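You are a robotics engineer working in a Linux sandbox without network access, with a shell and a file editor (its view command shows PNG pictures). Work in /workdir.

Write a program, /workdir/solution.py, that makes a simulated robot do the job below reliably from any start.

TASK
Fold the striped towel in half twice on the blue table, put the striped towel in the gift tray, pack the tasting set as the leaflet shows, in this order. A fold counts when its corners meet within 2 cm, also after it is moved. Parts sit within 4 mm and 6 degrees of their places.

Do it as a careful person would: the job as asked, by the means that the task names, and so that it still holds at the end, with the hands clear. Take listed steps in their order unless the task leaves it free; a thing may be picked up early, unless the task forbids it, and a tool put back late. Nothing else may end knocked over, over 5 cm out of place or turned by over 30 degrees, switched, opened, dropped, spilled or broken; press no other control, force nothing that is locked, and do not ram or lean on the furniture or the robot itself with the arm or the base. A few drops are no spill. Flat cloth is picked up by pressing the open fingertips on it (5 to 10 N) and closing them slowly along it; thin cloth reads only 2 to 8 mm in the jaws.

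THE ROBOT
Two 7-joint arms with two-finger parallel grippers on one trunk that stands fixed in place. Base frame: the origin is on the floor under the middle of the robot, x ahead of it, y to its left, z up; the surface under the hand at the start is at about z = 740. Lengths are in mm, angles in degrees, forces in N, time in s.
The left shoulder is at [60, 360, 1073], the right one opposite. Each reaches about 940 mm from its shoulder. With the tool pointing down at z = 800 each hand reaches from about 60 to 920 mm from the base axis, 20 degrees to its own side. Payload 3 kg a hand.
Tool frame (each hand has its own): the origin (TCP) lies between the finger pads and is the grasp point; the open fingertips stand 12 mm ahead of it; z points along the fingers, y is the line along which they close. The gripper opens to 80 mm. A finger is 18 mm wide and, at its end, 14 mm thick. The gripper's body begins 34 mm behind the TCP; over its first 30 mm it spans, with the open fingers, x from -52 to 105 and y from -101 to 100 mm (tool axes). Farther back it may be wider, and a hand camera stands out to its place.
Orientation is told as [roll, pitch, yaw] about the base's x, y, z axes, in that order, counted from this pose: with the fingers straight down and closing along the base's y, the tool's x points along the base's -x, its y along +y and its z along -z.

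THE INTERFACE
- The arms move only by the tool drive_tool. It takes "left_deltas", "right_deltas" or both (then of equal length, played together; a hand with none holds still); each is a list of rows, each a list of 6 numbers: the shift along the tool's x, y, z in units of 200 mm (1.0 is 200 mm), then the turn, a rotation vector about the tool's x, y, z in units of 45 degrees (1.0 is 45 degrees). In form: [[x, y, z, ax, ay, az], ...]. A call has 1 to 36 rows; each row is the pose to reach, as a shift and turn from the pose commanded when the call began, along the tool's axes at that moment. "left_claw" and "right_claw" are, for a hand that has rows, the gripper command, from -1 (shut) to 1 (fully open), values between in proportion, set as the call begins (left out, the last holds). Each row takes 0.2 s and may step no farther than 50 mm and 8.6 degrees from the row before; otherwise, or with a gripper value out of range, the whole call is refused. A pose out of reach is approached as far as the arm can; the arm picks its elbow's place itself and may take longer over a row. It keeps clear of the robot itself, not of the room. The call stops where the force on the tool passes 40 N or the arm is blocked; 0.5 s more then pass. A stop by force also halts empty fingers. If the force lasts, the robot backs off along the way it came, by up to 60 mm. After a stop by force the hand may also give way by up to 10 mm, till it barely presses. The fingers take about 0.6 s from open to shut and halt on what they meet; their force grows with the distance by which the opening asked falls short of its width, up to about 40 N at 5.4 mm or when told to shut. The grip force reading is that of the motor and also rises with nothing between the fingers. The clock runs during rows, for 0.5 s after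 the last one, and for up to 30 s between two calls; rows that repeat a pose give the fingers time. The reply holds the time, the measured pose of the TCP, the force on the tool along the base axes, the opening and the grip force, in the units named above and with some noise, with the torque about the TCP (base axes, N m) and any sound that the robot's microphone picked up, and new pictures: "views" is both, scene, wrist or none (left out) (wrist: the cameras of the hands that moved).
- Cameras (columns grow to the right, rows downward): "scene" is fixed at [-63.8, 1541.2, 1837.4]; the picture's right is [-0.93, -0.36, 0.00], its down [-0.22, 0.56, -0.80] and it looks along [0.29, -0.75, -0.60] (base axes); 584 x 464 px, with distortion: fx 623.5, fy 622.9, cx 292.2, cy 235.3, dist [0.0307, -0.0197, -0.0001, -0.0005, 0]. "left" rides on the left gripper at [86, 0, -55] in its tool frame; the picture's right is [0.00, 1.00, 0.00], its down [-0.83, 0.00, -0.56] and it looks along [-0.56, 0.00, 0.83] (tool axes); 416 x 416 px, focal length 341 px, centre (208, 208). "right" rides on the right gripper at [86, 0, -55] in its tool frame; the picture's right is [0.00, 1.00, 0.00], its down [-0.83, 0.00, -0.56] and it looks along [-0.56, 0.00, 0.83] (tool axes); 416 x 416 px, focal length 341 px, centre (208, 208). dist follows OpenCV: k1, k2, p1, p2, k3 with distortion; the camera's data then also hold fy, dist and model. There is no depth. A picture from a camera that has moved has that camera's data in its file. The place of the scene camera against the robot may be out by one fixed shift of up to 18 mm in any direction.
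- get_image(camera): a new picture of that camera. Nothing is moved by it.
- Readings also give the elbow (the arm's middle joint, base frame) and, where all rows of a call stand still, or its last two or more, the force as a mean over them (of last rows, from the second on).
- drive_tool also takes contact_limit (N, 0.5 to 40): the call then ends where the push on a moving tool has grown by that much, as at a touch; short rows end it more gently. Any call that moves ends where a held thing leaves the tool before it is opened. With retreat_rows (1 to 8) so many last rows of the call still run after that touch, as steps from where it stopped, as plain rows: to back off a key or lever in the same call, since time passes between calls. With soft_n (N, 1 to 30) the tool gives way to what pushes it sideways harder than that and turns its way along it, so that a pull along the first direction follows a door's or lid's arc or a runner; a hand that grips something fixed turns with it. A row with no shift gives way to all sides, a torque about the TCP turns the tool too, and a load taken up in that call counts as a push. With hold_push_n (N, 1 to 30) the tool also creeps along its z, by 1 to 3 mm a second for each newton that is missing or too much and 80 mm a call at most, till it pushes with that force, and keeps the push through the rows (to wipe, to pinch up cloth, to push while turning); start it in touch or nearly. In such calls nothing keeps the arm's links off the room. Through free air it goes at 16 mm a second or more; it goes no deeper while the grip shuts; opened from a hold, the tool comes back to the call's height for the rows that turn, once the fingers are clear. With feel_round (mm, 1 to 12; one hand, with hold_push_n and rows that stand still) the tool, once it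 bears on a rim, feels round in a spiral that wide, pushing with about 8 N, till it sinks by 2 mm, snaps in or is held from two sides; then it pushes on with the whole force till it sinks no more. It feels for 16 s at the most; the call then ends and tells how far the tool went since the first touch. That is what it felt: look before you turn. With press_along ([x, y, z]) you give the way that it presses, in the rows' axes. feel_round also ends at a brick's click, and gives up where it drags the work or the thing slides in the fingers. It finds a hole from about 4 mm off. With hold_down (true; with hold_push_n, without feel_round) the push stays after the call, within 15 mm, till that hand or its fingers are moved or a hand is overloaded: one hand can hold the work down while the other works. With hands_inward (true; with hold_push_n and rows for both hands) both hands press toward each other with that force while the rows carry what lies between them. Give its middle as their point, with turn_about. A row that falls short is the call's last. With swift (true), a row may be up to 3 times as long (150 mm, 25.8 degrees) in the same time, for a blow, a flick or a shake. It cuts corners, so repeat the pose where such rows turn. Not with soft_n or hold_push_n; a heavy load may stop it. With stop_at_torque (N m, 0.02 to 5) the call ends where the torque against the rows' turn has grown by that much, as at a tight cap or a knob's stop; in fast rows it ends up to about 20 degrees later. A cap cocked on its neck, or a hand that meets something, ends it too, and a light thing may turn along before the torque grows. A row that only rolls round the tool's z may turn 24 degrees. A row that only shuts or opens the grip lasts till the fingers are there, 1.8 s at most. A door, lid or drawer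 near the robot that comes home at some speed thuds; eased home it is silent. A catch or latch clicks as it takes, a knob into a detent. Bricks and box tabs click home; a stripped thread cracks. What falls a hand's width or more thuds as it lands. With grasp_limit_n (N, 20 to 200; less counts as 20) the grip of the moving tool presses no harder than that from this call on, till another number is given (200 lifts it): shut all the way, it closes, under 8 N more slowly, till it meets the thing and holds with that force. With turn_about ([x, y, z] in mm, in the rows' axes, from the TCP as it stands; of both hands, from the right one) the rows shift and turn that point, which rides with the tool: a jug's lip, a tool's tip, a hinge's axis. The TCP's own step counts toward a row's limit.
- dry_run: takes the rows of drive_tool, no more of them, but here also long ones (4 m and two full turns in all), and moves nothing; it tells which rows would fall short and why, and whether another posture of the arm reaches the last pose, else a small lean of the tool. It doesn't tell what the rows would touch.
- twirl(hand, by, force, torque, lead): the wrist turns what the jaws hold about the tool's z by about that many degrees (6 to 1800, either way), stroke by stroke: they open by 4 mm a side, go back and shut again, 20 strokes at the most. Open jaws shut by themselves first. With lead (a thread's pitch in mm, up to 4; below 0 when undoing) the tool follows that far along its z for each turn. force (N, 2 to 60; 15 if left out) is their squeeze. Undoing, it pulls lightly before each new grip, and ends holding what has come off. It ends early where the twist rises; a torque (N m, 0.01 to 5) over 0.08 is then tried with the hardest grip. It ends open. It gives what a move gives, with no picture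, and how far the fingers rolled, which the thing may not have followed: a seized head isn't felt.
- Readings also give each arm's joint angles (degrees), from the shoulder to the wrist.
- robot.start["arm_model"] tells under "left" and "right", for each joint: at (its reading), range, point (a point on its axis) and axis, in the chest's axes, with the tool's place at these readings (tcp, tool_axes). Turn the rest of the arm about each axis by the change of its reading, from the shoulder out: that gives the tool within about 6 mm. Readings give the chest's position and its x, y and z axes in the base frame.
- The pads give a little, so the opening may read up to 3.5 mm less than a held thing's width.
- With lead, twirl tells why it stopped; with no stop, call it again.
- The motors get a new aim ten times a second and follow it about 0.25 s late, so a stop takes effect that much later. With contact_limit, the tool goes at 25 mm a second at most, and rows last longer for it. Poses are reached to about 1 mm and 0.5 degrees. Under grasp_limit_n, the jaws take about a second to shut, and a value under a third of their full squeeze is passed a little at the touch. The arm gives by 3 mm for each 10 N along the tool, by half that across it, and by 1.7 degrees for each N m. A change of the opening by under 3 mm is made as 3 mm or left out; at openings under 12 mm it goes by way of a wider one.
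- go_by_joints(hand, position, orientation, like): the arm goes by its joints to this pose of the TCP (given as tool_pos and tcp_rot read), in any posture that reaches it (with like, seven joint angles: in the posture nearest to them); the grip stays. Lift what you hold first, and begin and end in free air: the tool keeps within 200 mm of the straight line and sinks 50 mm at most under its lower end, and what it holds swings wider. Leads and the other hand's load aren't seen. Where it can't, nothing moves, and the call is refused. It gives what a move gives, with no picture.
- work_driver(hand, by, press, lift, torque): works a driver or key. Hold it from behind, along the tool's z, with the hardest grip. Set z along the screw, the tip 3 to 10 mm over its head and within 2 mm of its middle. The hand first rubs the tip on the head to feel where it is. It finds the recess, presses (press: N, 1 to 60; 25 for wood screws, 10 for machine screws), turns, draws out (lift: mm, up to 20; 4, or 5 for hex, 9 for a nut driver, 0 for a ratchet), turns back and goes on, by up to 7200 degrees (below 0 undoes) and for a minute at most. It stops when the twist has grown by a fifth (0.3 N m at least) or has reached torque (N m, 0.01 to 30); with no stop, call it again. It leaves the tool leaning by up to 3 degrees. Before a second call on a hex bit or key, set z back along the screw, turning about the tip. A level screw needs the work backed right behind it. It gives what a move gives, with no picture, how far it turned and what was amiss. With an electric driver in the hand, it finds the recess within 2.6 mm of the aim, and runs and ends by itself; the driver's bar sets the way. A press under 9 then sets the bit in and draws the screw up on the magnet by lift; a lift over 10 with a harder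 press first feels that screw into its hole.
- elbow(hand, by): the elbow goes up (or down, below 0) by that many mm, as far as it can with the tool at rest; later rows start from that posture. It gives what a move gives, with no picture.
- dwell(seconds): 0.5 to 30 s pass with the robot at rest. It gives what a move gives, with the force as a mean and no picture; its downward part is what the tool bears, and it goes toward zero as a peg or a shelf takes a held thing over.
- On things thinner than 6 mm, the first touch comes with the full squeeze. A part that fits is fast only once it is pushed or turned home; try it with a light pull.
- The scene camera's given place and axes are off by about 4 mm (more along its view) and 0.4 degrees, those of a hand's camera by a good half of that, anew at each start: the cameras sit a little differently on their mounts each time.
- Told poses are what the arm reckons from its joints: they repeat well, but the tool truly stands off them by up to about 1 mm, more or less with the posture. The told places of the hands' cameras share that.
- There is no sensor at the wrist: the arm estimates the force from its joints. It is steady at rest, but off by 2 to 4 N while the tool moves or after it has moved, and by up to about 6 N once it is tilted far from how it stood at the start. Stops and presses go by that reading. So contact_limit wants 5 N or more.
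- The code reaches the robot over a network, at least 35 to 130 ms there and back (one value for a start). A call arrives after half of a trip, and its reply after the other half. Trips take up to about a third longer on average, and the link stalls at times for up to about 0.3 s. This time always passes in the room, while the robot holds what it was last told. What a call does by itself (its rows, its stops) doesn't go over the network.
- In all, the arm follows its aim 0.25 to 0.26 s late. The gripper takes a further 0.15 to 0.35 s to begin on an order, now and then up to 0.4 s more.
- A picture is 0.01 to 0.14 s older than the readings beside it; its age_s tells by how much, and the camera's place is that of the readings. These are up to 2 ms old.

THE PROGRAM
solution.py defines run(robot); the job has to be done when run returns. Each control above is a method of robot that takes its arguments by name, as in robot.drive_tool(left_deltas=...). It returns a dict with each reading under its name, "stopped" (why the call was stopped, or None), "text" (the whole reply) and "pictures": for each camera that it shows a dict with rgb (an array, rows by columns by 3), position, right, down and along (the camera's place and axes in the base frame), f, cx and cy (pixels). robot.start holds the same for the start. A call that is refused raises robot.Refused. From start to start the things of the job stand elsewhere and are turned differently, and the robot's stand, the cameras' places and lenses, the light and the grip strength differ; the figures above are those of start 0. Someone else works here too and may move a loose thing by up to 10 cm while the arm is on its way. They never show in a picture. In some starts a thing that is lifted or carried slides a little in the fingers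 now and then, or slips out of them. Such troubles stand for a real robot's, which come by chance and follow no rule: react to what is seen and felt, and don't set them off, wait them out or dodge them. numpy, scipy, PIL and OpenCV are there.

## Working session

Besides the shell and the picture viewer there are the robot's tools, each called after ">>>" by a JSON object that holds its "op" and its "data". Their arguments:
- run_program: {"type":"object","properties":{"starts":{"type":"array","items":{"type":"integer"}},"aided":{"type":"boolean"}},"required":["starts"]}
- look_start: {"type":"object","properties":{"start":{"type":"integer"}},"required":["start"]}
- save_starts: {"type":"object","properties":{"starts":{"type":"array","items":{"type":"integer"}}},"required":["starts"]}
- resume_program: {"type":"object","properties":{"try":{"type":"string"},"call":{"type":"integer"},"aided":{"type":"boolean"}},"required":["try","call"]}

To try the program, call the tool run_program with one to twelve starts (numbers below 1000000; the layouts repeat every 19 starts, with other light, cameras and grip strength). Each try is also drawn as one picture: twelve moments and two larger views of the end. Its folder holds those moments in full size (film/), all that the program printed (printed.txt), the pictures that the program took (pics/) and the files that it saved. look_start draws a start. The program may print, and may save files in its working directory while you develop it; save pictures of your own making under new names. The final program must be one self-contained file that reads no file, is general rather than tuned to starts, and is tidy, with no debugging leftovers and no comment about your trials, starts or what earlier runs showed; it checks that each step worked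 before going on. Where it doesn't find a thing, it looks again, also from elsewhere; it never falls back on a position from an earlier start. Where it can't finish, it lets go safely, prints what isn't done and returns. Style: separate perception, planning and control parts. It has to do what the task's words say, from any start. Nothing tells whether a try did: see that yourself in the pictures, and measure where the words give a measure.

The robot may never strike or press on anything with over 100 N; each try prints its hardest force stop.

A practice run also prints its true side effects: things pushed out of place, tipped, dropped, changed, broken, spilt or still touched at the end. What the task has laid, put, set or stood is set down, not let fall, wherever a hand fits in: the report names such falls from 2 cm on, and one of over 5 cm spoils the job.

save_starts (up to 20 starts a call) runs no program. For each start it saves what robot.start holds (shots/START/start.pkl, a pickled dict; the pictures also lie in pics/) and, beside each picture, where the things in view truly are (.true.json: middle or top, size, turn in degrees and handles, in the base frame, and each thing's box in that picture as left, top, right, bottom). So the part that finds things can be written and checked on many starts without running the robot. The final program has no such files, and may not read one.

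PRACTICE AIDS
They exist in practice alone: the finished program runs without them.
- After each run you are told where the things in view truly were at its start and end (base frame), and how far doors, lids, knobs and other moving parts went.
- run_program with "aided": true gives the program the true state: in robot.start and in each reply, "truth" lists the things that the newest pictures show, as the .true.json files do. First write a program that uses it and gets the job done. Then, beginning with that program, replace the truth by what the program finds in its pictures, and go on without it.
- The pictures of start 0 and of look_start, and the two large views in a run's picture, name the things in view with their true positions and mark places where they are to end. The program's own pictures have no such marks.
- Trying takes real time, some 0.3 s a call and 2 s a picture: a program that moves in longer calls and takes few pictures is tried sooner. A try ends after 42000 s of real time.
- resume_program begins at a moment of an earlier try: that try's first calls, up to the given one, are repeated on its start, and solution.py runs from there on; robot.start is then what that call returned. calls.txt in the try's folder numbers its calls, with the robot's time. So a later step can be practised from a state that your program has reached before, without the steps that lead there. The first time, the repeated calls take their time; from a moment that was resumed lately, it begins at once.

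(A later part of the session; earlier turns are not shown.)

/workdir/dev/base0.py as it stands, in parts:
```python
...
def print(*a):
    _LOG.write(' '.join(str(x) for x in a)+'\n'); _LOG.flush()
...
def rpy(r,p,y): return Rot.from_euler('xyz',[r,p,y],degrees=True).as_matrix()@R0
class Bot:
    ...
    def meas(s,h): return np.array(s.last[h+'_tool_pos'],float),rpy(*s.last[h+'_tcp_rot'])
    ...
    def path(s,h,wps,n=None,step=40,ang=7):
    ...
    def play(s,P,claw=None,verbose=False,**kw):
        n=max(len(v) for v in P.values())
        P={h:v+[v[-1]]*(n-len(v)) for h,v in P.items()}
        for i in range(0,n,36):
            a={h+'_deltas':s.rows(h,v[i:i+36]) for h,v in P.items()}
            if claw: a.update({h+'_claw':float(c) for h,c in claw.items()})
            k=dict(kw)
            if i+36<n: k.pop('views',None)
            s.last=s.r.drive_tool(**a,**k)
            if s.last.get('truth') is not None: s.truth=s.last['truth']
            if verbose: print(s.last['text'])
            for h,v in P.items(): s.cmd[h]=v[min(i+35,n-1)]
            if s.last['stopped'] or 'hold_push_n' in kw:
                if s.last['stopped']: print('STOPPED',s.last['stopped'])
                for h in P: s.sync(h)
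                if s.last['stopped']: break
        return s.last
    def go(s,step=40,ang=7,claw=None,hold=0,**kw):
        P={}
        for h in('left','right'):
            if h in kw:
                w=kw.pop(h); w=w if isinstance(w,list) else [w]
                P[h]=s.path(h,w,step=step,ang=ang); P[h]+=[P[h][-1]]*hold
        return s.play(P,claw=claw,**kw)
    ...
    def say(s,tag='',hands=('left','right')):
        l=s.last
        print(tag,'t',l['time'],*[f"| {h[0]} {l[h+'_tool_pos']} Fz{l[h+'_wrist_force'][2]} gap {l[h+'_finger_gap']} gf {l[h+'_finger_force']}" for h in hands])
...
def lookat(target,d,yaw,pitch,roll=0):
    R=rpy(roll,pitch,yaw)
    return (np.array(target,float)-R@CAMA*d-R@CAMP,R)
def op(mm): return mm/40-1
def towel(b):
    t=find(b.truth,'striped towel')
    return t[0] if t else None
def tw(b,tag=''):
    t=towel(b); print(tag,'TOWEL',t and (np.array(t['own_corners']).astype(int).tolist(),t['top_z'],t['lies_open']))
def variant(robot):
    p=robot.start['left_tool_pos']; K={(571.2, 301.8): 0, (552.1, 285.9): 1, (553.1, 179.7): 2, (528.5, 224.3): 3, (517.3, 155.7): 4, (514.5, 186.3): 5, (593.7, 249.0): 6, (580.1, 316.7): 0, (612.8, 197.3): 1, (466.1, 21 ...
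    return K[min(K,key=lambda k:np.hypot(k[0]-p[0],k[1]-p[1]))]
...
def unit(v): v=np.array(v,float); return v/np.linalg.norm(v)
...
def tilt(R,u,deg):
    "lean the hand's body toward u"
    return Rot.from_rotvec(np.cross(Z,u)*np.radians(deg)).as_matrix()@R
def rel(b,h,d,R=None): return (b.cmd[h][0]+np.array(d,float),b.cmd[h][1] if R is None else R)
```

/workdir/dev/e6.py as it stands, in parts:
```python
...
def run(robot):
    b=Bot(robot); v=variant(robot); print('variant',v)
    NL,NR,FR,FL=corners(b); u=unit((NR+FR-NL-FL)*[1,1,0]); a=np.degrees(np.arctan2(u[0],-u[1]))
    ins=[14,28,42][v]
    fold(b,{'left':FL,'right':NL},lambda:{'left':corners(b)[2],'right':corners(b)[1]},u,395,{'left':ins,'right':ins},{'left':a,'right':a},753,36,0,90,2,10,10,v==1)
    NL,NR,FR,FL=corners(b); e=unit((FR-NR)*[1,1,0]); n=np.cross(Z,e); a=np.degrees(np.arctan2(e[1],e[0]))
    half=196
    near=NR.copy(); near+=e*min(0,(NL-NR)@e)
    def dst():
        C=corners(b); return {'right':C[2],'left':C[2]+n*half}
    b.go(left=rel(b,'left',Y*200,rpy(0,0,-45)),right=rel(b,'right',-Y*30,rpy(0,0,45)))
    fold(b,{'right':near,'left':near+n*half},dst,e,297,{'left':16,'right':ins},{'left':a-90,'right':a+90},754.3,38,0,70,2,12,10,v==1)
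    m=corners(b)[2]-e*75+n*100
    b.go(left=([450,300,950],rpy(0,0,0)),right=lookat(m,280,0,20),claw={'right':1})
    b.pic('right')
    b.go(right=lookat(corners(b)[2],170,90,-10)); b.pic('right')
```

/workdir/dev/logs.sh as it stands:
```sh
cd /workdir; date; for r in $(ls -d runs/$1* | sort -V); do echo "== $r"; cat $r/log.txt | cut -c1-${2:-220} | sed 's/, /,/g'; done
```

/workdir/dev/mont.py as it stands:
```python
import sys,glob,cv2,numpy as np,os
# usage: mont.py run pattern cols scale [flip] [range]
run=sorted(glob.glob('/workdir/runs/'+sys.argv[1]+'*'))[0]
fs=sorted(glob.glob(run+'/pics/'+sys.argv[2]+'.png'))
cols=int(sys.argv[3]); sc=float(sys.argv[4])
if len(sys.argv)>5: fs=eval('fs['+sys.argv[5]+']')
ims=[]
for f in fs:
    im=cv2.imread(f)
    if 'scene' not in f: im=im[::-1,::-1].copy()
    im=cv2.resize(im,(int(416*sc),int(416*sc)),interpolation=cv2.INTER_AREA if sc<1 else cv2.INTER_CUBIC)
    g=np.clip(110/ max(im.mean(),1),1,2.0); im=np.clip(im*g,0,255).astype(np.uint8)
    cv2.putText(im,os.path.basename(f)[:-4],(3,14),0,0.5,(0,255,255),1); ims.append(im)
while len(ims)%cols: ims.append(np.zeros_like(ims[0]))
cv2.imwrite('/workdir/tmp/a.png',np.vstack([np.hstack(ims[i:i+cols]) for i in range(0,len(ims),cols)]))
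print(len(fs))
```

>>> {"op": "run_program", "data": {"starts": [8,27,46], "aided": true}}

```text
start 8: the program ran to its end; ended at 58 s after 26 calls; force stops 0; side effects: none; picture: runs/009_start8/film.png
truly, at the start (base frame, mm): striped towel middle [477.0, 18.0, 741.0], its own corners [[335.0, 219.0, 741.0], [324.0, -175.0, 742.0], [620.0, -184.0, 741.0], [632.0, 211.0, 741.0]], 100% lying open; blue table top [640.0, 10.0, 740.0], turned -90.0 degrees; gift tray top [589.0, -349.0, 745.0], turned 161.0 degrees; gift tray middle [578.0, -381.0, 752.0], turned 161.0 degrees; tea caddy middle [467.0, 522.0, 772.0], turned -82.0 degrees; tea caddy middle [739.0, 451.0, 772.0], turned 6.0 degrees; tasting cup middle [534.0, 423.0, 765.0], turned 84.0 degrees; cup infuser middle [724.0, 305.0, 760.0], turned 120.0 degrees; cup lid middle [366.0, 265.0, 752.0], turned -17.0 degrees; caddy lid middle [410.0, 359.0, 749.0], turned -104.0 degrees; caddy lid middle [563.0, 264.0, 749.0], turned -72.0 degrees; leaflet middle [864.0, 36.0, 873.0], turned -93.0 degrees; samples carton middle [875.0, -430.0, 805.0], turned -93.0 degrees
truly, at the end (base frame, mm): striped towel middle [553.0, -46.0, 747.0], its own corners [[531.0, 106.0, 743.0], [572.0, -162.0, 774.0], [596.0, -190.0, 741.0], [597.0, -139.0, 746.0]], 30% lying open; blue table top [640.0, 10.0, 740.0], turned -90.0 degrees; gift tray middle [578.0, -381.0, 752.0], turned 161.0 degrees; tea caddy middle [467.0, 522.0, 772.0], turned -82.0 degrees; tea caddy middle [739.0, 451.0, 772.0], turned 6.0 degrees; tasting cup middle [534.0, 423.0, 765.0], turned 84.0 degrees; cup infuser middle [724.0, 305.0, 760.0], turned 120.0 degrees; cup lid middle [366.0, 265.0, 752.0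], turned -17.0 degrees; caddy lid middle [410.0, 359.0, 749.0], turned -104.0 degrees; caddy lid middle [563.0, 264.0, 749.0], turned -72.0 degrees; samples carton middle [875.0, -430.0, 805.0], turned -93.0 degrees; leaflet middle [864.0, 36.0, 873.0], turned -93.0 degrees

start 27: the program ran to its end; ended at 52 s after 25 calls; force stops 0; side effects: none; picture: runs/009_start27/film.png
truly, at the start (base frame, mm): striped towel middle [477.0, 18.0, 741.0], its own corners [[335.0, 219.0, 741.0], [324.0, -175.0, 742.0], [620.0, -184.0, 741.0], [632.0, 211.0, 741.0]], 100% lying open; blue table top [640.0, 10.0, 740.0], turned -90.0 degrees; gift tray top [589.0, -349.0, 745.0], turned 161.0 degrees; gift tray middle [578.0, -381.0, 752.0], turned 161.0 degrees; tea caddy middle [467.0, 522.0, 772.0], turned -82.0 degrees; tea caddy middle [739.0, 451.0, 772.0], turned 6.0 degrees; tasting cup middle [534.0, 423.0, 765.0], turned 84.0 degrees; cup infuser middle [724.0, 305.0, 760.0], turned 120.0 degrees; cup lid middle [366.0, 265.0, 752.0], turned -17.0 degrees; caddy lid middle [410.0, 359.0, 749.0], turned -104.0 degrees; caddy lid middle [563.0, 264.0, 749.0], turned -72.0 degrees; leaflet middle [864.0, 36.0, 873.0], turned -93.0 degrees
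truly, at the end (base frame, mm): striped towel middle [545.0, -49.0, 747.0], its own corners [[503.0, 96.0, 741.0], [601.0, -173.0, 761.0], [615.0, -182.0, 741.0], [606.0, -136.0, 744.0]], 30% lying open; blue table top [640.0, 10.0, 740.0], turned -90.0 degrees; gift tray middle [578.0, -381.0, 752.0], turned 161.0 degrees; tea caddy middle [467.0, 522.0, 772.0], turned -82.0 degrees; tea caddy middle [739.0, 451.0, 772.0], turned 6.0 degrees; tasting cup middle [534.0, 423.0, 765.0], turned 84.0 degrees; cup infuser middle [724.0, 305.0, 760.0], turned 120.0 degrees; cup lid middle [366.0, 265.0, 752.0], turned -17.0 degrees; caddy lid middle [410.0, 359.0, 749.0], turned -104.0 degrees; caddy lid middle [563.0, 264.0, 749.0], turned -72.0 degrees; leaflet middle [864.0, 36.0, 873.0], turned -93.0 degrees; samples carton middle [875.0, -430.0, 805.0], turned -93.0 degrees

start 46: the program ran to its end; ended at 46 s after 26 calls; force stops 1, the hardest at 40 N; side effects: none; picture: runs/009_start46/film.png
truly, at the start (base frame, mm): striped towel middle [477.0, 18.0, 741.0], its own corners [[335.0, 219.0, 741.0], [324.0, -175.0, 742.0], [620.0, -184.0, 741.0], [632.0, 211.0, 741.0]], 100% lying open; blue table top [640.0, 10.0, 740.0], turned -90.0 degrees; gift tray top [589.0, -349.0, 745.0], turned 161.0 degrees; gift tray middle [578.0, -381.0, 752.0], turned 161.0 degrees; tea caddy middle [467.0, 522.0, 772.0], turned -82.0 degrees; tea caddy middle [739.0, 451.0, 772.0], turned 6.0 degrees; tasting cup middle [534.0, 423.0, 765.0], turned 84.0 degrees; cup infuser middle [724.0, 305.0, 760.0], turned 120.0 degrees; cup lid middle [366.0, 265.0, 752.0], turned -17.0 degrees; caddy lid middle [410.0, 359.0, 749.0], turned -104.0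 degrees; caddy lid middle [563.0, 264.0, 749.0], turned -72.0 degrees; samples carton middle [875.0, -430.0, 805.0], turned -93.0 degrees; leaflet middle [864.0, 36.0, 873.0], turned -93.0 degrees
truly, at the end (base frame, mm): striped towel middle [526.0, 9.0, 748.0], its own corners [[495.0, 140.0, 741.0], [435.0, 39.0, 741.0], [607.0, -119.0, 741.0], [596.0, -103.0, 766.0]], 30% lying open; blue table top [640.0, 10.0, 740.0], turned -90.0 degrees; gift tray top [589.0, -349.0, 745.0], turned 161.0 degrees; gift tray middle [578.0, -381.0, 752.0], turned 161.0 degrees; tea caddy middle [739.0, 451.0, 772.0], turned 6.0 degrees; tasting cup middle [534.0, 423.0, 765.0], turned 84.0 degrees; caddy lid middle [563.0, 264.0, 749.0], turned -72.0 degrees; leaflet middle [864.0, 36.0, 873.0], turned -93.0 degrees; samples carton middle [875.0, -430.0, 805.0], turned -93.0 degrees
solution.py:84: RuntimeWarning: invalid value encountered in scalar power
  def arc(R,s,p): return R*max(0,1-min(1,abs(s)/R)**p)**(1/p)
```

```bash
cd /workdir; bash dev/logs.sh 009 | sed 's/np.float64//g'
```

```text
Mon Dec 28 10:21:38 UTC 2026
== runs/009_start8
variant 0
press t 4.0 | l [618.4,193.2,754.6] Fz5.1 gap 35.6 gf 0.0 | r [473.0,2.0,827.7] Fz0.7 gap 35.6 gf 0.0
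pinch t 5.8 | l [618.3,192.8,754.5] Fz8.5 gap 2.4 gf 31.2 | r [473.0,2.0,823.4] Fz-0.5 gap 0.0 gf 25.3
held {'left': (25.2),'right': (13.8)}
 TOWEL ([[334,232,741],[339,-166,742],[637,-163,741],[629,207,743]],756.0,0.98)
lift 90 extra {'left': (21.3),'right': (24.4)}
look TOWEL ([[543,149,741],[354,-121,742],[648,-164,741],[655,-50,840]],853.0,0.61)
land TOWEL ([[567,104,741],[355,-122,742],[645,-188,741],[648,-134,745]],777.0,0.57)
open TOWEL ([[578,93,741],[357,-127,742],[644,-206,741],[647,-142,752]],774.0,0.58)
up TOWEL ([[578,93,741],[357,-127,742],[643,-207,741],[645,-161,755]],774.0,0.58)
press t 34.1 | l [424.3,39.6,754.8] Fz8.6 gap 37.3 gf 0.0 | r [379.5,-118.4,754.3] Fz2.9 gap 37.0 gf 0.0
pinch t 36.2 | l [424.6,39.6,755.0] Fz6.6 gap 2.3 gf 35.1 | r [380.0,-117.6,753.9] Fz7.9 gap 1.6 gf 34.9
held {'left': (30.1),'right': (31.2)}
 TOWEL ([[553,105,741],[349,-106,741],[619,-196,741],[620,-150,755]],771.0,0.54)
lift 70 extra {'left': (22.0),'right': (22.5)}
look TOWEL ([[525,109,741],[499,-132,812],[596,-190,741],[597,-145,755]],845.0,0.31)
land TOWEL ([[531,105,743],[550,-145,748],[596,-190,741],[596,-140,754]],767.0,0.29)
open TOWEL ([[531,105,742],[572,-162,774],[596,-190,741],[597,-139,746]],779.0,0.3)
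up TOWEL ([[531,106,743],[572,-162,774],[596,-190,741],[597,-139,746]],779.0,0.3)
== runs/009_start27
variant 1
press t 4.7 | l [603.6,193.4,753.7] Fz3.2 gap 35.6 gf 0.0 | r [446.5,18.3,853.8] Fz-0.6 gap 35.6 gf 0.0
pinch t 6.9 | l [604.4,192.9,753.7] Fz8.1 gap 2.3 gf 39.1 | r [446.4,17.7,845.9] Fz-0.9 gap 0.0 gf 0.1
held {'left': (26.1),'right': (15.2)}
 TOWEL ([[336,234,741],[338,-164,742],[636,-162,741],[625,219,745]],758.0,0.98)
lift 90 extra {'left': (24.1),'right': (24.4)}
look TOWEL ([[549,145,741],[352,-122,742],[648,-156,741],[649,-32,844]],856.0,0.61)
land TOWEL ([[565,104,741],[354,-125,742],[648,-178,741],[643,-117,750]],776.0,0.56)
open TOWEL ([[565,105,741],[354,-125,742],[647,-179,741],[640,-145,759]],775.0,0.57)
up TOWEL ([[565,105,741],[354,-125,742],[647,-179,741],[640,-146,758]],775.0,0.57)
press t 32.5 | l [404.6,49.2,754.0] Fz7.6 gap 37.0 gf 0.0 | r [377.7,-99.5,753.7] Fz4.1 gap 37.0 gf 0.1
pinch t 34.7 | l [404.4,48.7,754.2] Fz7.3 gap 1.7 gf 39.0 | r [378.4,-99.5,753.6] Fz9.0 gap 2.3 gf 39.2
held {'left': (28.2),'right': (28.5)}
 TOWEL ([[545,109,741],[350,-119,745],[622,-180,741],[611,-145,758]],768.0,0.54)
lift 70 extra {'left': (22.4),'right': (21.7)}
look TOWEL ([[511,98,741],[495,-158,828],[611,-183,741],[597,-151,757]],843.0,0.32)
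land TOWEL ([[502,96,742],[570,-170,751],[615,-182,741],[604,-140,753]],770.0,0.29)
open TOWEL ([[503,96,741],[602,-173,760],[615,-182,741],[606,-136,744]],768.0,0.3)
up TOWEL ([[503,96,741],[601,-173,761],[615,-182,741],[606,-136,744]],768.0,0.3)
== runs/009_start46
variant 2
press t 4.6 | l [590.5,193.1,753.9] Fz5.4 gap 36.1 gf 0.5 | r [491.3,-9.0,835.4] Fz2.1 gap 36.1 gf 0.0
pinch t 6.3 | l [591.2,192.8,753.6] Fz6.6 gap 2.3 gf 20.2 | r [491.1,-9.1,831.2] Fz0.4 gap 0.0 gf 22.4
held {'left': (24.9),'right': (213.2)}
 TOWEL ([[336,236,741],[335,-162,742],[633,-163,741],[618,228,743]],757.0,0.99)
lift 90 extra {'left': (29.0),'right': (21.5)}
look TOWEL ([[538,141,741],[349,-129,742],[646,-142,741],[647,-5,868]],879.0,0.59)
STOPPED stopped in row 6 (right hand): the force on the tool passed its limit at 40 N (the readings are from after the stop) (hand on the other arm); the commanded pose is now the measured one
land TOWEL ([[546,117,741],[349,-129,742],[646,-143,741],[640,-51,841]],856.0,0.56)
open TOWEL ([[544,119,741],[349,-129,742],[645,-143,741],[649,-105,763]],772.0,0.55)
up TOWEL ([[544,119,741],[349,-129,742],[645,-143,741],[649,-106,763]],772.0,0.55)
press t 26.2 | l [377.7,49.9,754.3] Fz4.7 gap 37.4 gf 0.2 | r [369.4,-86.6,754.0] Fz2.6 gap 37.0 gf 0.2
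pinch t 28.0 | l [378.0,49.7,754.3] Fz4.6 gap 2.5 gf 29.1 | r [369.5,-86.4,753.5] Fz7.7 gap 0.0 gf 22.8
held {'left': (24.5),'right': (24.2)}
 TOWEL ([[514,131,741],[332,-123,741],[627,-127,741],[627,-95,766]],773.0,0.53)
lift 70 extra {'left': (13.3),'right': (13.3)}
look TOWEL ([[493,138,741],[417,32,741],[607,-120,741],[599,-97,769]],855.0,0.31)
land TOWEL ([[495,140,741],[443,40,741],[608,-119,741],[595,-104,765]],779.0,0.29)
open TOWEL ([[495,140,741],[435,38,741],[607,-119,741],[596,-92,771]],783.0,0.3)
up TOWEL ([[495,140,741],[435,39,741],[607,-119,741],[596,-103,766]],778.0,0.3)
```

```bash
cd /workdir && python3 - <<'E'
s=open('dev/base0.py').read()
s=s.replace("""            if s.last['stopped'] or 'hold_push_n' in kw:""","""            for h in P:
                if not s.last['stopped'] and 'hold_push_n' not in kw and np.linalg.norm(s.meas(h)[0]-s.cmd[h][0])>6:
                    print('SHORT',h,s.cmd[h][0].round(),s.meas(h)[0],[l for l in s.last['text'].split('\\n') if l.split(':')[0] not in s.last or 'short' in l or 'angles' in l]); raise SystemExit
            if s.last['stopped'] or 'hold_push_n' in kw:""")
open('dev/base0.py','w').write(s)
s=open('dev/e6.py').read()
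s=s.replace("    ins=[14,28,42][v]\n","    ins=[14,28,42][v]\n    b.go(left=([FL[0],200,950],rpy(0,0,a)),right=([NL[0]+20,-150,900],rpy(0,0,a)))\n")
open('dev/e6.py','w').write(s)
E
cat dev/base0.py dev/e6.py > solution.py
```

```text
(no output)
```

>>> {"op": "run_program", "data": {"starts": [8,27,46], "aided": true}}

```text
start 8: the program ran to its end; ended at 47 s after 26 calls; force stops 0; side effects: none; picture: runs/010_start8/film.png
truly, at the start (base frame, mm): striped towel middle [477.0, 18.0, 741.0], its own corners [[335.0, 219.0, 741.0], [324.0, -175.0, 742.0], [620.0, -184.0, 741.0], [632.0, 211.0, 741.0]], 100% lying open; blue table top [640.0, 10.0, 740.0], turned -90.0 degrees; gift tray top [589.0, -349.0, 745.0], turned 161.0 degrees; gift tray middle [578.0, -381.0, 752.0], turned 161.0 degrees; tea caddy middle [467.0, 522.0, 772.0], turned -82.0 degrees; tea caddy middle [739.0, 451.0, 772.0], turned 6.0 degrees; tasting cup middle [534.0, 423.0, 765.0], turned 84.0 degrees; cup infuser middle [724.0, 305.0, 760.0], turned 120.0 degrees; cup lid middle [366.0, 265.0, 752.0], turned -17.0 degrees; caddy lid middle [410.0, 359.0, 749.0], turned -104.0 degrees; caddy lid middle [563.0, 264.0, 749.0], turned -72.0 degrees; leaflet middle [864.0, 36.0, 873.0], turned -93.0 degrees; samples carton middle [875.0, -430.0, 805.0], turned -93.0 degrees
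truly, at the end (base frame, mm): striped towel middle [493.0, -30.0, 745.0], its own corners [[576.0, -122.0, 760.0], [359.0, -14.0, 741.0], [582.0, -130.0, 741.0], [578.0, -129.0, 749.0]], 32% lying open; blue table top [640.0, 10.0, 740.0], turned -90.0 degrees; gift tray middle [578.0, -381.0, 752.0], turned 161.0 degrees; tea caddy middle [467.0, 522.0, 772.0], turned -82.0 degrees; tea caddy middle [739.0, 451.0, 772.0], turned 6.0 degrees; tasting cup middle [534.0, 423.0, 765.0], turned 84.0 degrees; cup infuser middle [724.0, 305.0, 760.0], turned 120.0 degrees; cup lid middle [366.0, 265.0, 752.0], turned -17.0 degrees; caddy lid middle [410.0, 359.0, 749.0], turned -104.0 degrees; caddy lid middle [563.0, 264.0, 749.0], turned -72.0 degrees; leaflet middle [864.0, 36.0, 873.0], turned -93.0 degrees; samples carton middle [875.0, -430.0, 805.0], turned -93.0 degrees

start 27: the program ran to its end; ended at 48 s after 26 calls; force stops 0; side effects: none; picture: runs/010_start27/film.png
truly, at the start (base frame, mm): striped towel middle [477.0, 18.0, 741.0], its own corners [[335.0, 219.0, 741.0], [324.0, -175.0, 742.0], [620.0, -184.0, 741.0], [632.0, 211.0, 741.0]], 100% lying open; blue table top [640.0, 10.0, 740.0], turned -90.0 degrees; gift tray top [589.0, -349.0, 745.0], turned 161.0 degrees; gift tray middle [578.0, -381.0, 752.0], turned 161.0 degrees; tea caddy middle [467.0, 522.0, 772.0], turned -82.0 degrees; tea caddy middle [739.0, 451.0, 772.0], turned 6.0 degrees; tasting cup middle [534.0, 423.0, 765.0], turned 84.0 degrees; cup infuser middle [724.0, 305.0, 760.0], turned 120.0 degrees; cup lid middle [366.0, 265.0, 752.0], turned -17.0 degrees; caddy lid middle [410.0, 359.0, 749.0], turned -104.0 degrees; caddy lid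 middle [563.0, 264.0, 749.0], turned -72.0 degrees; leaflet middle [864.0, 36.0, 873.0], turned -93.0 degrees
truly, at the end (base frame, mm): striped towel middle [503.0, -42.0, 745.0], its own corners [[518.0, -136.0, 759.0], [520.0, -134.0, 757.0], [569.0, -139.0, 741.0], [550.0, -143.0, 753.0]], 24% lying open; blue table top [640.0, 10.0, 740.0], turned -90.0 degrees; gift tray middle [578.0, -381.0, 752.0], turned 161.0 degrees; tea caddy middle [467.0, 522.0, 772.0], turned -82.0 degrees; tea caddy middle [739.0, 451.0, 772.0], turned 6.0 degrees; tasting cup middle [534.0, 423.0, 765.0], turned 84.0 degrees; cup infuser middle [724.0, 305.0, 760.0], turned 120.0 degrees; cup lid middle [366.0, 265.0, 752.0], turned -17.0 degrees; caddy lid middle [410.0, 359.0, 749.0], turned -104.0 degrees; caddy lid middle [563.0, 264.0, 749.0], turned -72.0 degrees; leaflet middle [864.0, 36.0, 873.0], turned -93.0 degrees; samples carton middle [875.0, -430.0, 805.0], turned -93.0 degrees

start 46: the program ran to its end; ended at 4 s after 2 calls; force stops 0; side effects: none; picture: runs/010_start46/film.png
truly, at the start (base frame, mm): striped towel middle [477.0, 18.0, 741.0], its own corners [[335.0, 219.0, 741.0], [324.0, -175.0, 742.0], [620.0, -184.0, 741.0], [632.0, 211.0, 741.0]], 100% lying open; blue table top [640.0, 10.0, 740.0], turned -90.0 degrees; gift tray top [589.0, -349.0, 745.0], turned 161.0 degrees; gift tray middle [578.0, -381.0, 752.0], turned 161.0 degrees; tea caddy middle [467.0, 522.0, 772.0], turned -82.0 degrees; tea caddy middle [739.0, 451.0, 772.0], turned 6.0 degrees; tasting cup middle [534.0, 423.0, 765.0], turned 84.0 degrees; cup infuser middle [724.0, 305.0, 760.0], turned 120.0 degrees; cup lid middle [366.0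, 265.0, 752.0], turned -17.0 degrees; caddy lid middle [410.0, 359.0, 749.0], turned -104.0 degrees; caddy lid middle [563.0, 264.0, 749.0], turned -72.0 degrees; samples carton middle [875.0, -430.0, 805.0], turned -93.0 degrees; leaflet middle [864.0, 36.0, 873.0], turned -93.0 degrees
truly, at the end (base frame, mm): striped towel middle [477.0, 18.0, 741.0], its own corners [[335.0, 219.0, 741.0], [324.0, -175.0, 742.0], [620.0, -184.0, 741.0], [632.0, 211.0, 741.0]], 100% lying open; blue table top [640.0, 10.0, 740.0], turned -90.0 degrees; gift tray top [589.0, -349.0, 745.0], turned 161.0 degrees; gift tray middle [578.0, -381.0, 752.0], turned 161.0 degrees; tea caddy middle [467.0, 522.0, 772.0], turned -82.0 degrees; tea caddy middle [739.0, 451.0, 772.0], turned 6.0 degrees; tasting cup middle [534.0, 423.0, 765.0], turned 84.0 degrees; cup infuser middle [724.0, 305.0, 760.0], turned 120.0 degrees; cup lid middle [366.0, 265.0, 752.0], turned -17.0 degrees; caddy lid middle [410.0, 359.0, 749.0], turned -104.0 degrees; caddy lid middle [563.0, 264.0, 749.0], turned -72.0 degrees; leaflet middle [864.0, 36.0, 873.0], turned -93.0 degrees
```

```bash
cd /workdir; bash dev/logs.sh 010 600 | sed 's/np.float64//g'
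```

```text
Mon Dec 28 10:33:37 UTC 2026
== runs/010_start8
variant 0
press t 6.7 | l [618.1,192.8,754.5] Fz4.9 gap 36.1 gf 0.0 | r [349.1,201.1,754.2] Fz4.4 gap 35.8 gf 0.5
pinch t 8.5 | l [618.1,192.6,754.3] Fz8.3 gap 2.4 gf 34.9 | r [349.6,201.3,754.2] Fz6.1 gap 2.3 gf 35.0
held {'left': (24.8),'right': (24.3)}
 TOWEL ([[336,215,744],[324,-156,742],[622,-163,741],[628,207,743]],756.0,0.97)
lift 90 extra {'left': (33.8),'right': (33.6)}
look TOWEL ([[330,-32,842],[327,-123,742],[623,-129,741],[623,-36,841]],854.0,0.51)
land TOWEL ([[329,-95,748],[327,-127,742],[623,-129,741],[621,-100,747]],759.0,0.51)
open TOWEL ([[329,-111,758],[329,-128,741],[622,-134,740],[616,-110,764]],764.0,0.51)
up TOWEL ([[329,-114,756],[328,-128,742],[622,-135,741],[620,-120,758]],758.0,0.51)
press t 27.4 | l [351.3,50.9,755.2] Fz6.0 gap 37.3 gf 0.1 | r [348.2,-114.3,754.5] Fz21.2 gap 37.2 gf 0.0
pinch t 29.6 | l [351.5,50.0,755.3] Fz7.8 gap 2.2 gf 34.5 | r [347.4,-114.4,755.3] Fz5.9 gap 2.4 gf 34.6
held {'left': (27.0),'right': (27.3)}
 TOWEL ([[333,-119,745],[311,-118,741],[603,-129,741],[599,-115,758]],760.0,0.49)
lift 70 extra {'left': (21.8),'right': (21.6)}
look TOWEL ([[487,-121,827],[345,-20,741],[581,-134,741],[578,-120,758]],843.0,0.34)
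land TOWEL ([[549,-124,749],[369,-1,741],[581,-134,741],[576,-132,751]],764.0,0.31)
open TOWEL ([[570,-122,761],[359,-15,741],[582,-130,741],[578,-130,744]],762.0,0.31)
up TOWEL ([[576,-122,760],[359,-14,741],[582,-130,741],[578,-129,749]],768.0,0.32)
== runs/010_start27
variant 1
press t 6.6 | l [603.9,193.3,754.0] Fz4.4 gap 35.6 gf 0.1 | r [362.8,200.1,753.7] Fz3.1 gap 35.6 gf 0.1
pinch t 8.8 | l [604.4,193.1,753.8] Fz7.8 gap 2.3 gf 38.9 | r [362.7,200.9,753.4] Fz6.4 gap 2.3 gf 29.3
held {'left': (24.7),'right': (24.4)}
 TOWEL ([[336,222,745],[325,-156,742],[624,-163,741],[624,219,745]],758.0,0.97)
lift 90 extra {'left': (35.6),'right': (35.8)}
look TOWEL ([[331,-23,844],[327,-120,742],[625,-127,741],[618,-22,843]],857.0,0.5)
land TOWEL ([[328,-87,749],[328,-122,742],[624,-128,741],[618,-87,750]],761.0,0.51)
open TOWEL ([[327,-111,756],[327,-122,742],[624,-134,741],[618,-108,768]],768.0,0.51)
up TOWEL ([[327,-111,756],[327,-122,742],[623,-135,741],[621,-124,757]],757.0,0.51)
press t 28.1 | l [352.6,57.2,754.3] Fz16.9 gap 37.3 gf 0.7 | r [346.9,-95.0,754.5] Fz15.8 gap 37.3 gf 0.0
pinch t 30.1 | l [352.5,57.0,754.4] Fz5.5 gap 2.6 gf 37.6 | r [347.2,-94.6,755.0] Fz6.5 gap 3.3 gf 38.9
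held {'left': (31.0),'right': (31.0)}
 TOWEL ([[331,-112,758],[331,-117,750],[597,-137,741],[579,-135,756]],763.0,0.47)
lift 70 extra {'left': (28.8),'right': (29.0)}
look TOWEL ([[469,-125,840],[470,-130,832],[570,-139,741],[552,-137,756]],845.0,0.27)
land TOWEL ([[536,-127,763],[535,-132,755],[569,-137,741],[551,-142,752]],768.0,0.24)
open TOWEL ([[513,-133,755],[515,-133,753],[569,-139,741],[551,-143,752]],764.0,0.24)
up TOWEL ([[518,-136,759],[520,-134,757],[569,-139,741],[550,-143,753]],766.0,0.24)
== runs/010_start46
variant 2
SHORT right [376. 200. 853.] [371.9 117.6 864.3] ['left_joint angles: [11.7,21.0,5.5,126.4,-3.6,32.6,18.5]','right_joint angles: [33.2,23.6,23.6,122.5,-15.8,37.0,69.5]','right hand out of reach,approached as far as the arm can: row 7 (row 7: the arm would meet the other arm; short by 5.0 mm and 0.0 degrees)']
```

```bash
cd /workdir; ls -l --time-style=full-iso runs/010_start*/log.txt runs/009_start*/log.txt runs/010_start8/pics/*png | awk '{print $7,$9}'; python3 dev/mont.py 010_start27 '*[tf]' 4 0.85 2:
```

```text
10:19:43.584266766 runs/009_start27/log.txt
10:18:35.804263907 runs/009_start46/log.txt
10:20:52.872269688 runs/009_start8/log.txt
10:33:03.768300516 runs/010_start27/log.txt
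10:25:41.190239005 runs/010_start46/log.txt
10:32:22.516298776 runs/010_start8/log.txt
00:00:00.000000000 runs/010_start8/pics/000_left.png
00:00:00.000000000 runs/010_start8/pics/000_right.png
00:00:00.000000000 runs/010_start8/pics/000_scene.png
00:00:00.000000000 runs/010_start8/pics/014_left.png
00:00:00.000000000 runs/010_start8/pics/014_right.png
00:00:00.000000000 runs/010_start8/pics/028_left.png
00:00:00.000000000 runs/010_start8/pics/028_right.png
00:00:00.000000000 runs/010_start8/pics/031_right.png
00:00:00.000000000 runs/010_start8/pics/034_right.png
14
```

View /workdir/tmp/a.png

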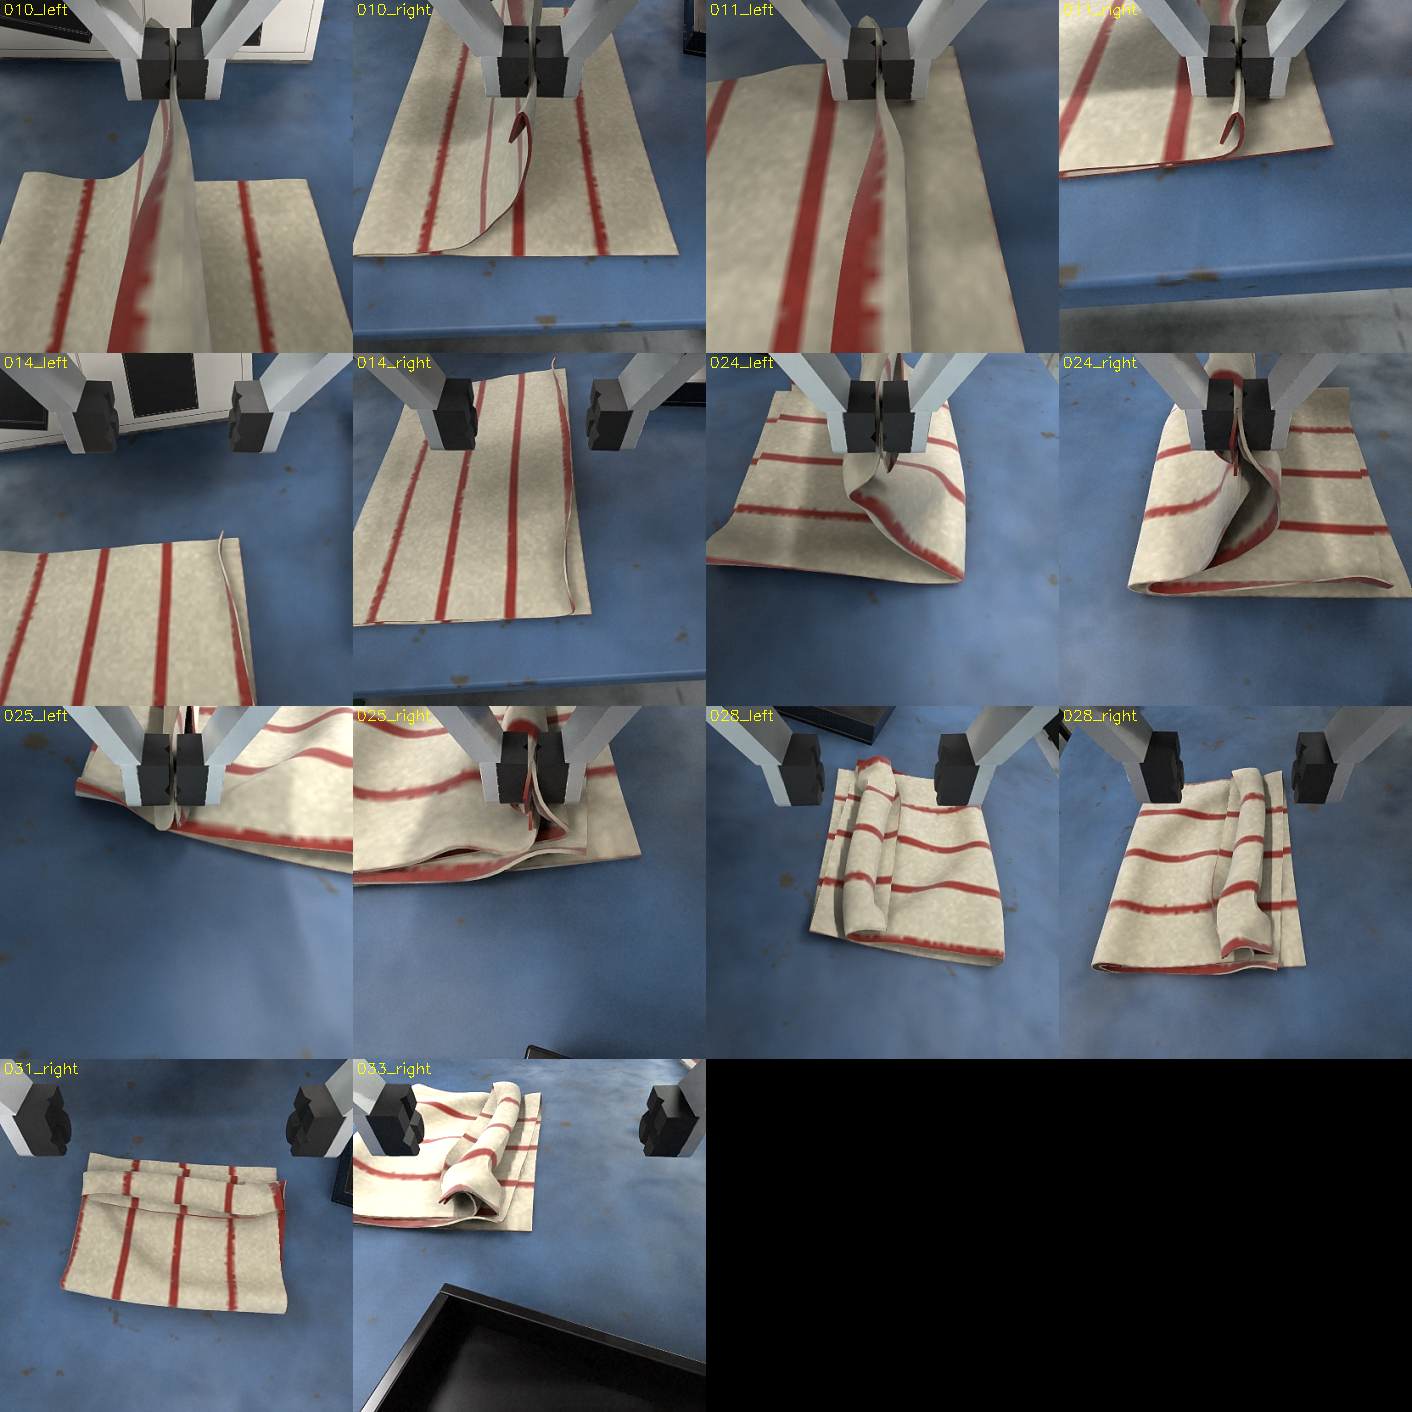

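```bash
cd /workdir && cat > dev/e7.py <<'E'
def corners(b): return np.array(towel(b)['own_corners'])
def arc(R,s,p): return R*max(0,1-min(1,abs(s)/R)**p)**(1/p)
def pinch(b,g,R,u,W,sweep,tl,steps=1,F=7,pics=False):
    "g: TCP at touch"
    hs=list(g); Rt={h:tilt(R[h],u,-tl) for h in hs}
    b.go(**{h:[(g[h]+Z*90,Rt[h]),(g[h]+Z*8,Rt[h])] for h in hs},claw={h:op(W) for h in hs})
    b.go(**{h:(g[h]-Z*1.0,Rt[h]) for h in hs},step=5,**({'views':'wrist'} if pics else {})); b.say('press',hs)
    for i in range(steps):
        w=W*(1-(i+1)/steps)
        P={h:b.path(h,[rel(b,h,u*sweep/steps)],n=[2 if steps==1 else 1]) for h in hs}
        if i==steps-1: P={h:v+[v[-1]]*2 for h,v in P.items()}
        b.play(P,claw={h:op(w) for h in hs},grasp_limit_n=30,hold_push_n=F,**({'views':'wrist'} if pics and i==steps-1 else {})); b.say('pinch',hs)
    tw(b)
def lay(b,R,u,L,held,xa,dstf,z0,k,zl,pics=False):
    "xa: where each hand's lane meets the wanted edge line; first half is laid along u"
    hs=list(R); free=L-held; up=lambda h,s,H:(np.r_[(xa[h]+u*s)[:2],z0+H],R[h])
    a={h:b.cmd[h][0] for h in hs}
    b.go(**{h:[(a[h]+Z*20,R[h]),up(h,-10,free*.6),up(h,-20,free+12)] for h in hs},step=30,hold=2,**({'views':'wrist'} if pics else {})); b.say('hang',hs); tw(b)
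    rad=L/2-held-4
    b.go(**{h:[up(h,0,free-8),up(h,45,free-22),up(h,L/2+45,rad+25),up(h,L/2+15,rad-10)]+[up(h,L/2-2-s,arc(rad,s,1.45)) for s in np.linspace(10,rad-65,3)] for h in hs},step=20,**({'views':'wrist'} if pics else {})); tw(b,'look')
    D=dstf()
    up=lambda h,s,H:(np.r_[(D[h]+u*s)[:2],z0+H],R[h])
    b.go(**{h:[up(h,L/2-2-s,arc(rad,s,1.45)) for s in rad-np.array([45,28,14])]+[up(h,held+k,zl)] for h in hs},step=15,**({'views':'wrist'} if pics else {})); tw(b,'land')
    b.go(**{h:b.cmd[h] for h in hs},claw={h:op(44) for h in hs})
    b.go(**{h:[rel(b,h,Z*110)] for h in hs},step=25,**({'views':'wrist'} if pics else {})); tw(b,'up')
def run(robot):
    b=Bot(robot); v=variant(robot); print('variant',v)
    NL,NR,FR,FL=corners(b); u=unit((FL+FR-NL-NR)*[1,1,0]); n=np.cross(Z,u); a=np.degrees(np.arctan2(u[1],u[0]))
    ins=[20,20,20,35,35,35][v]
    R={'left':rpy(0,0,a-90),'right':rpy(0,0,a+90)}
    e={'left':NL-n*ins,'right':NR+n*ins}
    pinch(b,{h:np.r_[(e[h]+u*18)[:2],753] for h in H},R,u,36,0,0)
    lay(b,R,u,297,25,{h:e[h]+u*50 for h in H},lambda:{'left':corners(b)[3]-n*ins,'right':corners(b)[2]+n*ins},753,-3,12,v==0)
    NL,NR,FR,FL=corners(b); u2=unit((FR-FL)*[1,1,0]); n2=np.cross(Z,u2); a=np.degrees(np.arctan2(n2[1],n2[0]))
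    W,ov,sw,tl,st=[(40,-3,20,0,1),(40,-4,20,2,1),(50,-4,25,1.5,1),(40,-4,20,2,4),(60,8,0,0,1),(32,-4,16,3,1)][v]
    edge=FL+u2*min(0,(NL-FL)@u2)+n2*73
    R={'left':rpy(0,0,a)}
    b.go(left=(np.r_[edge[:2],880],R['left']),right=([450,-400,1000],rpy(0,0,0)))
    pinch(b,{'left':np.r_[(edge+u2*(W/2+ov))[:2],754]},R,u2,W,sw,tl,st,pics=True)
    held=[32,32,42,32,55,24][v]
    lay(b,R,u2,395,held,{'left':edge+u2*60},lambda:{'left':(corners(b)[1]+corners(b)[2])/2+n2*73},755,-3,14,True)
    b.go(left=lookat(edge+u2*160,280,0,20),claw={'left':1},views='wrist')
E
cat dev/base0.py dev/e7.py > solution.py
```

```text
(no output)
```

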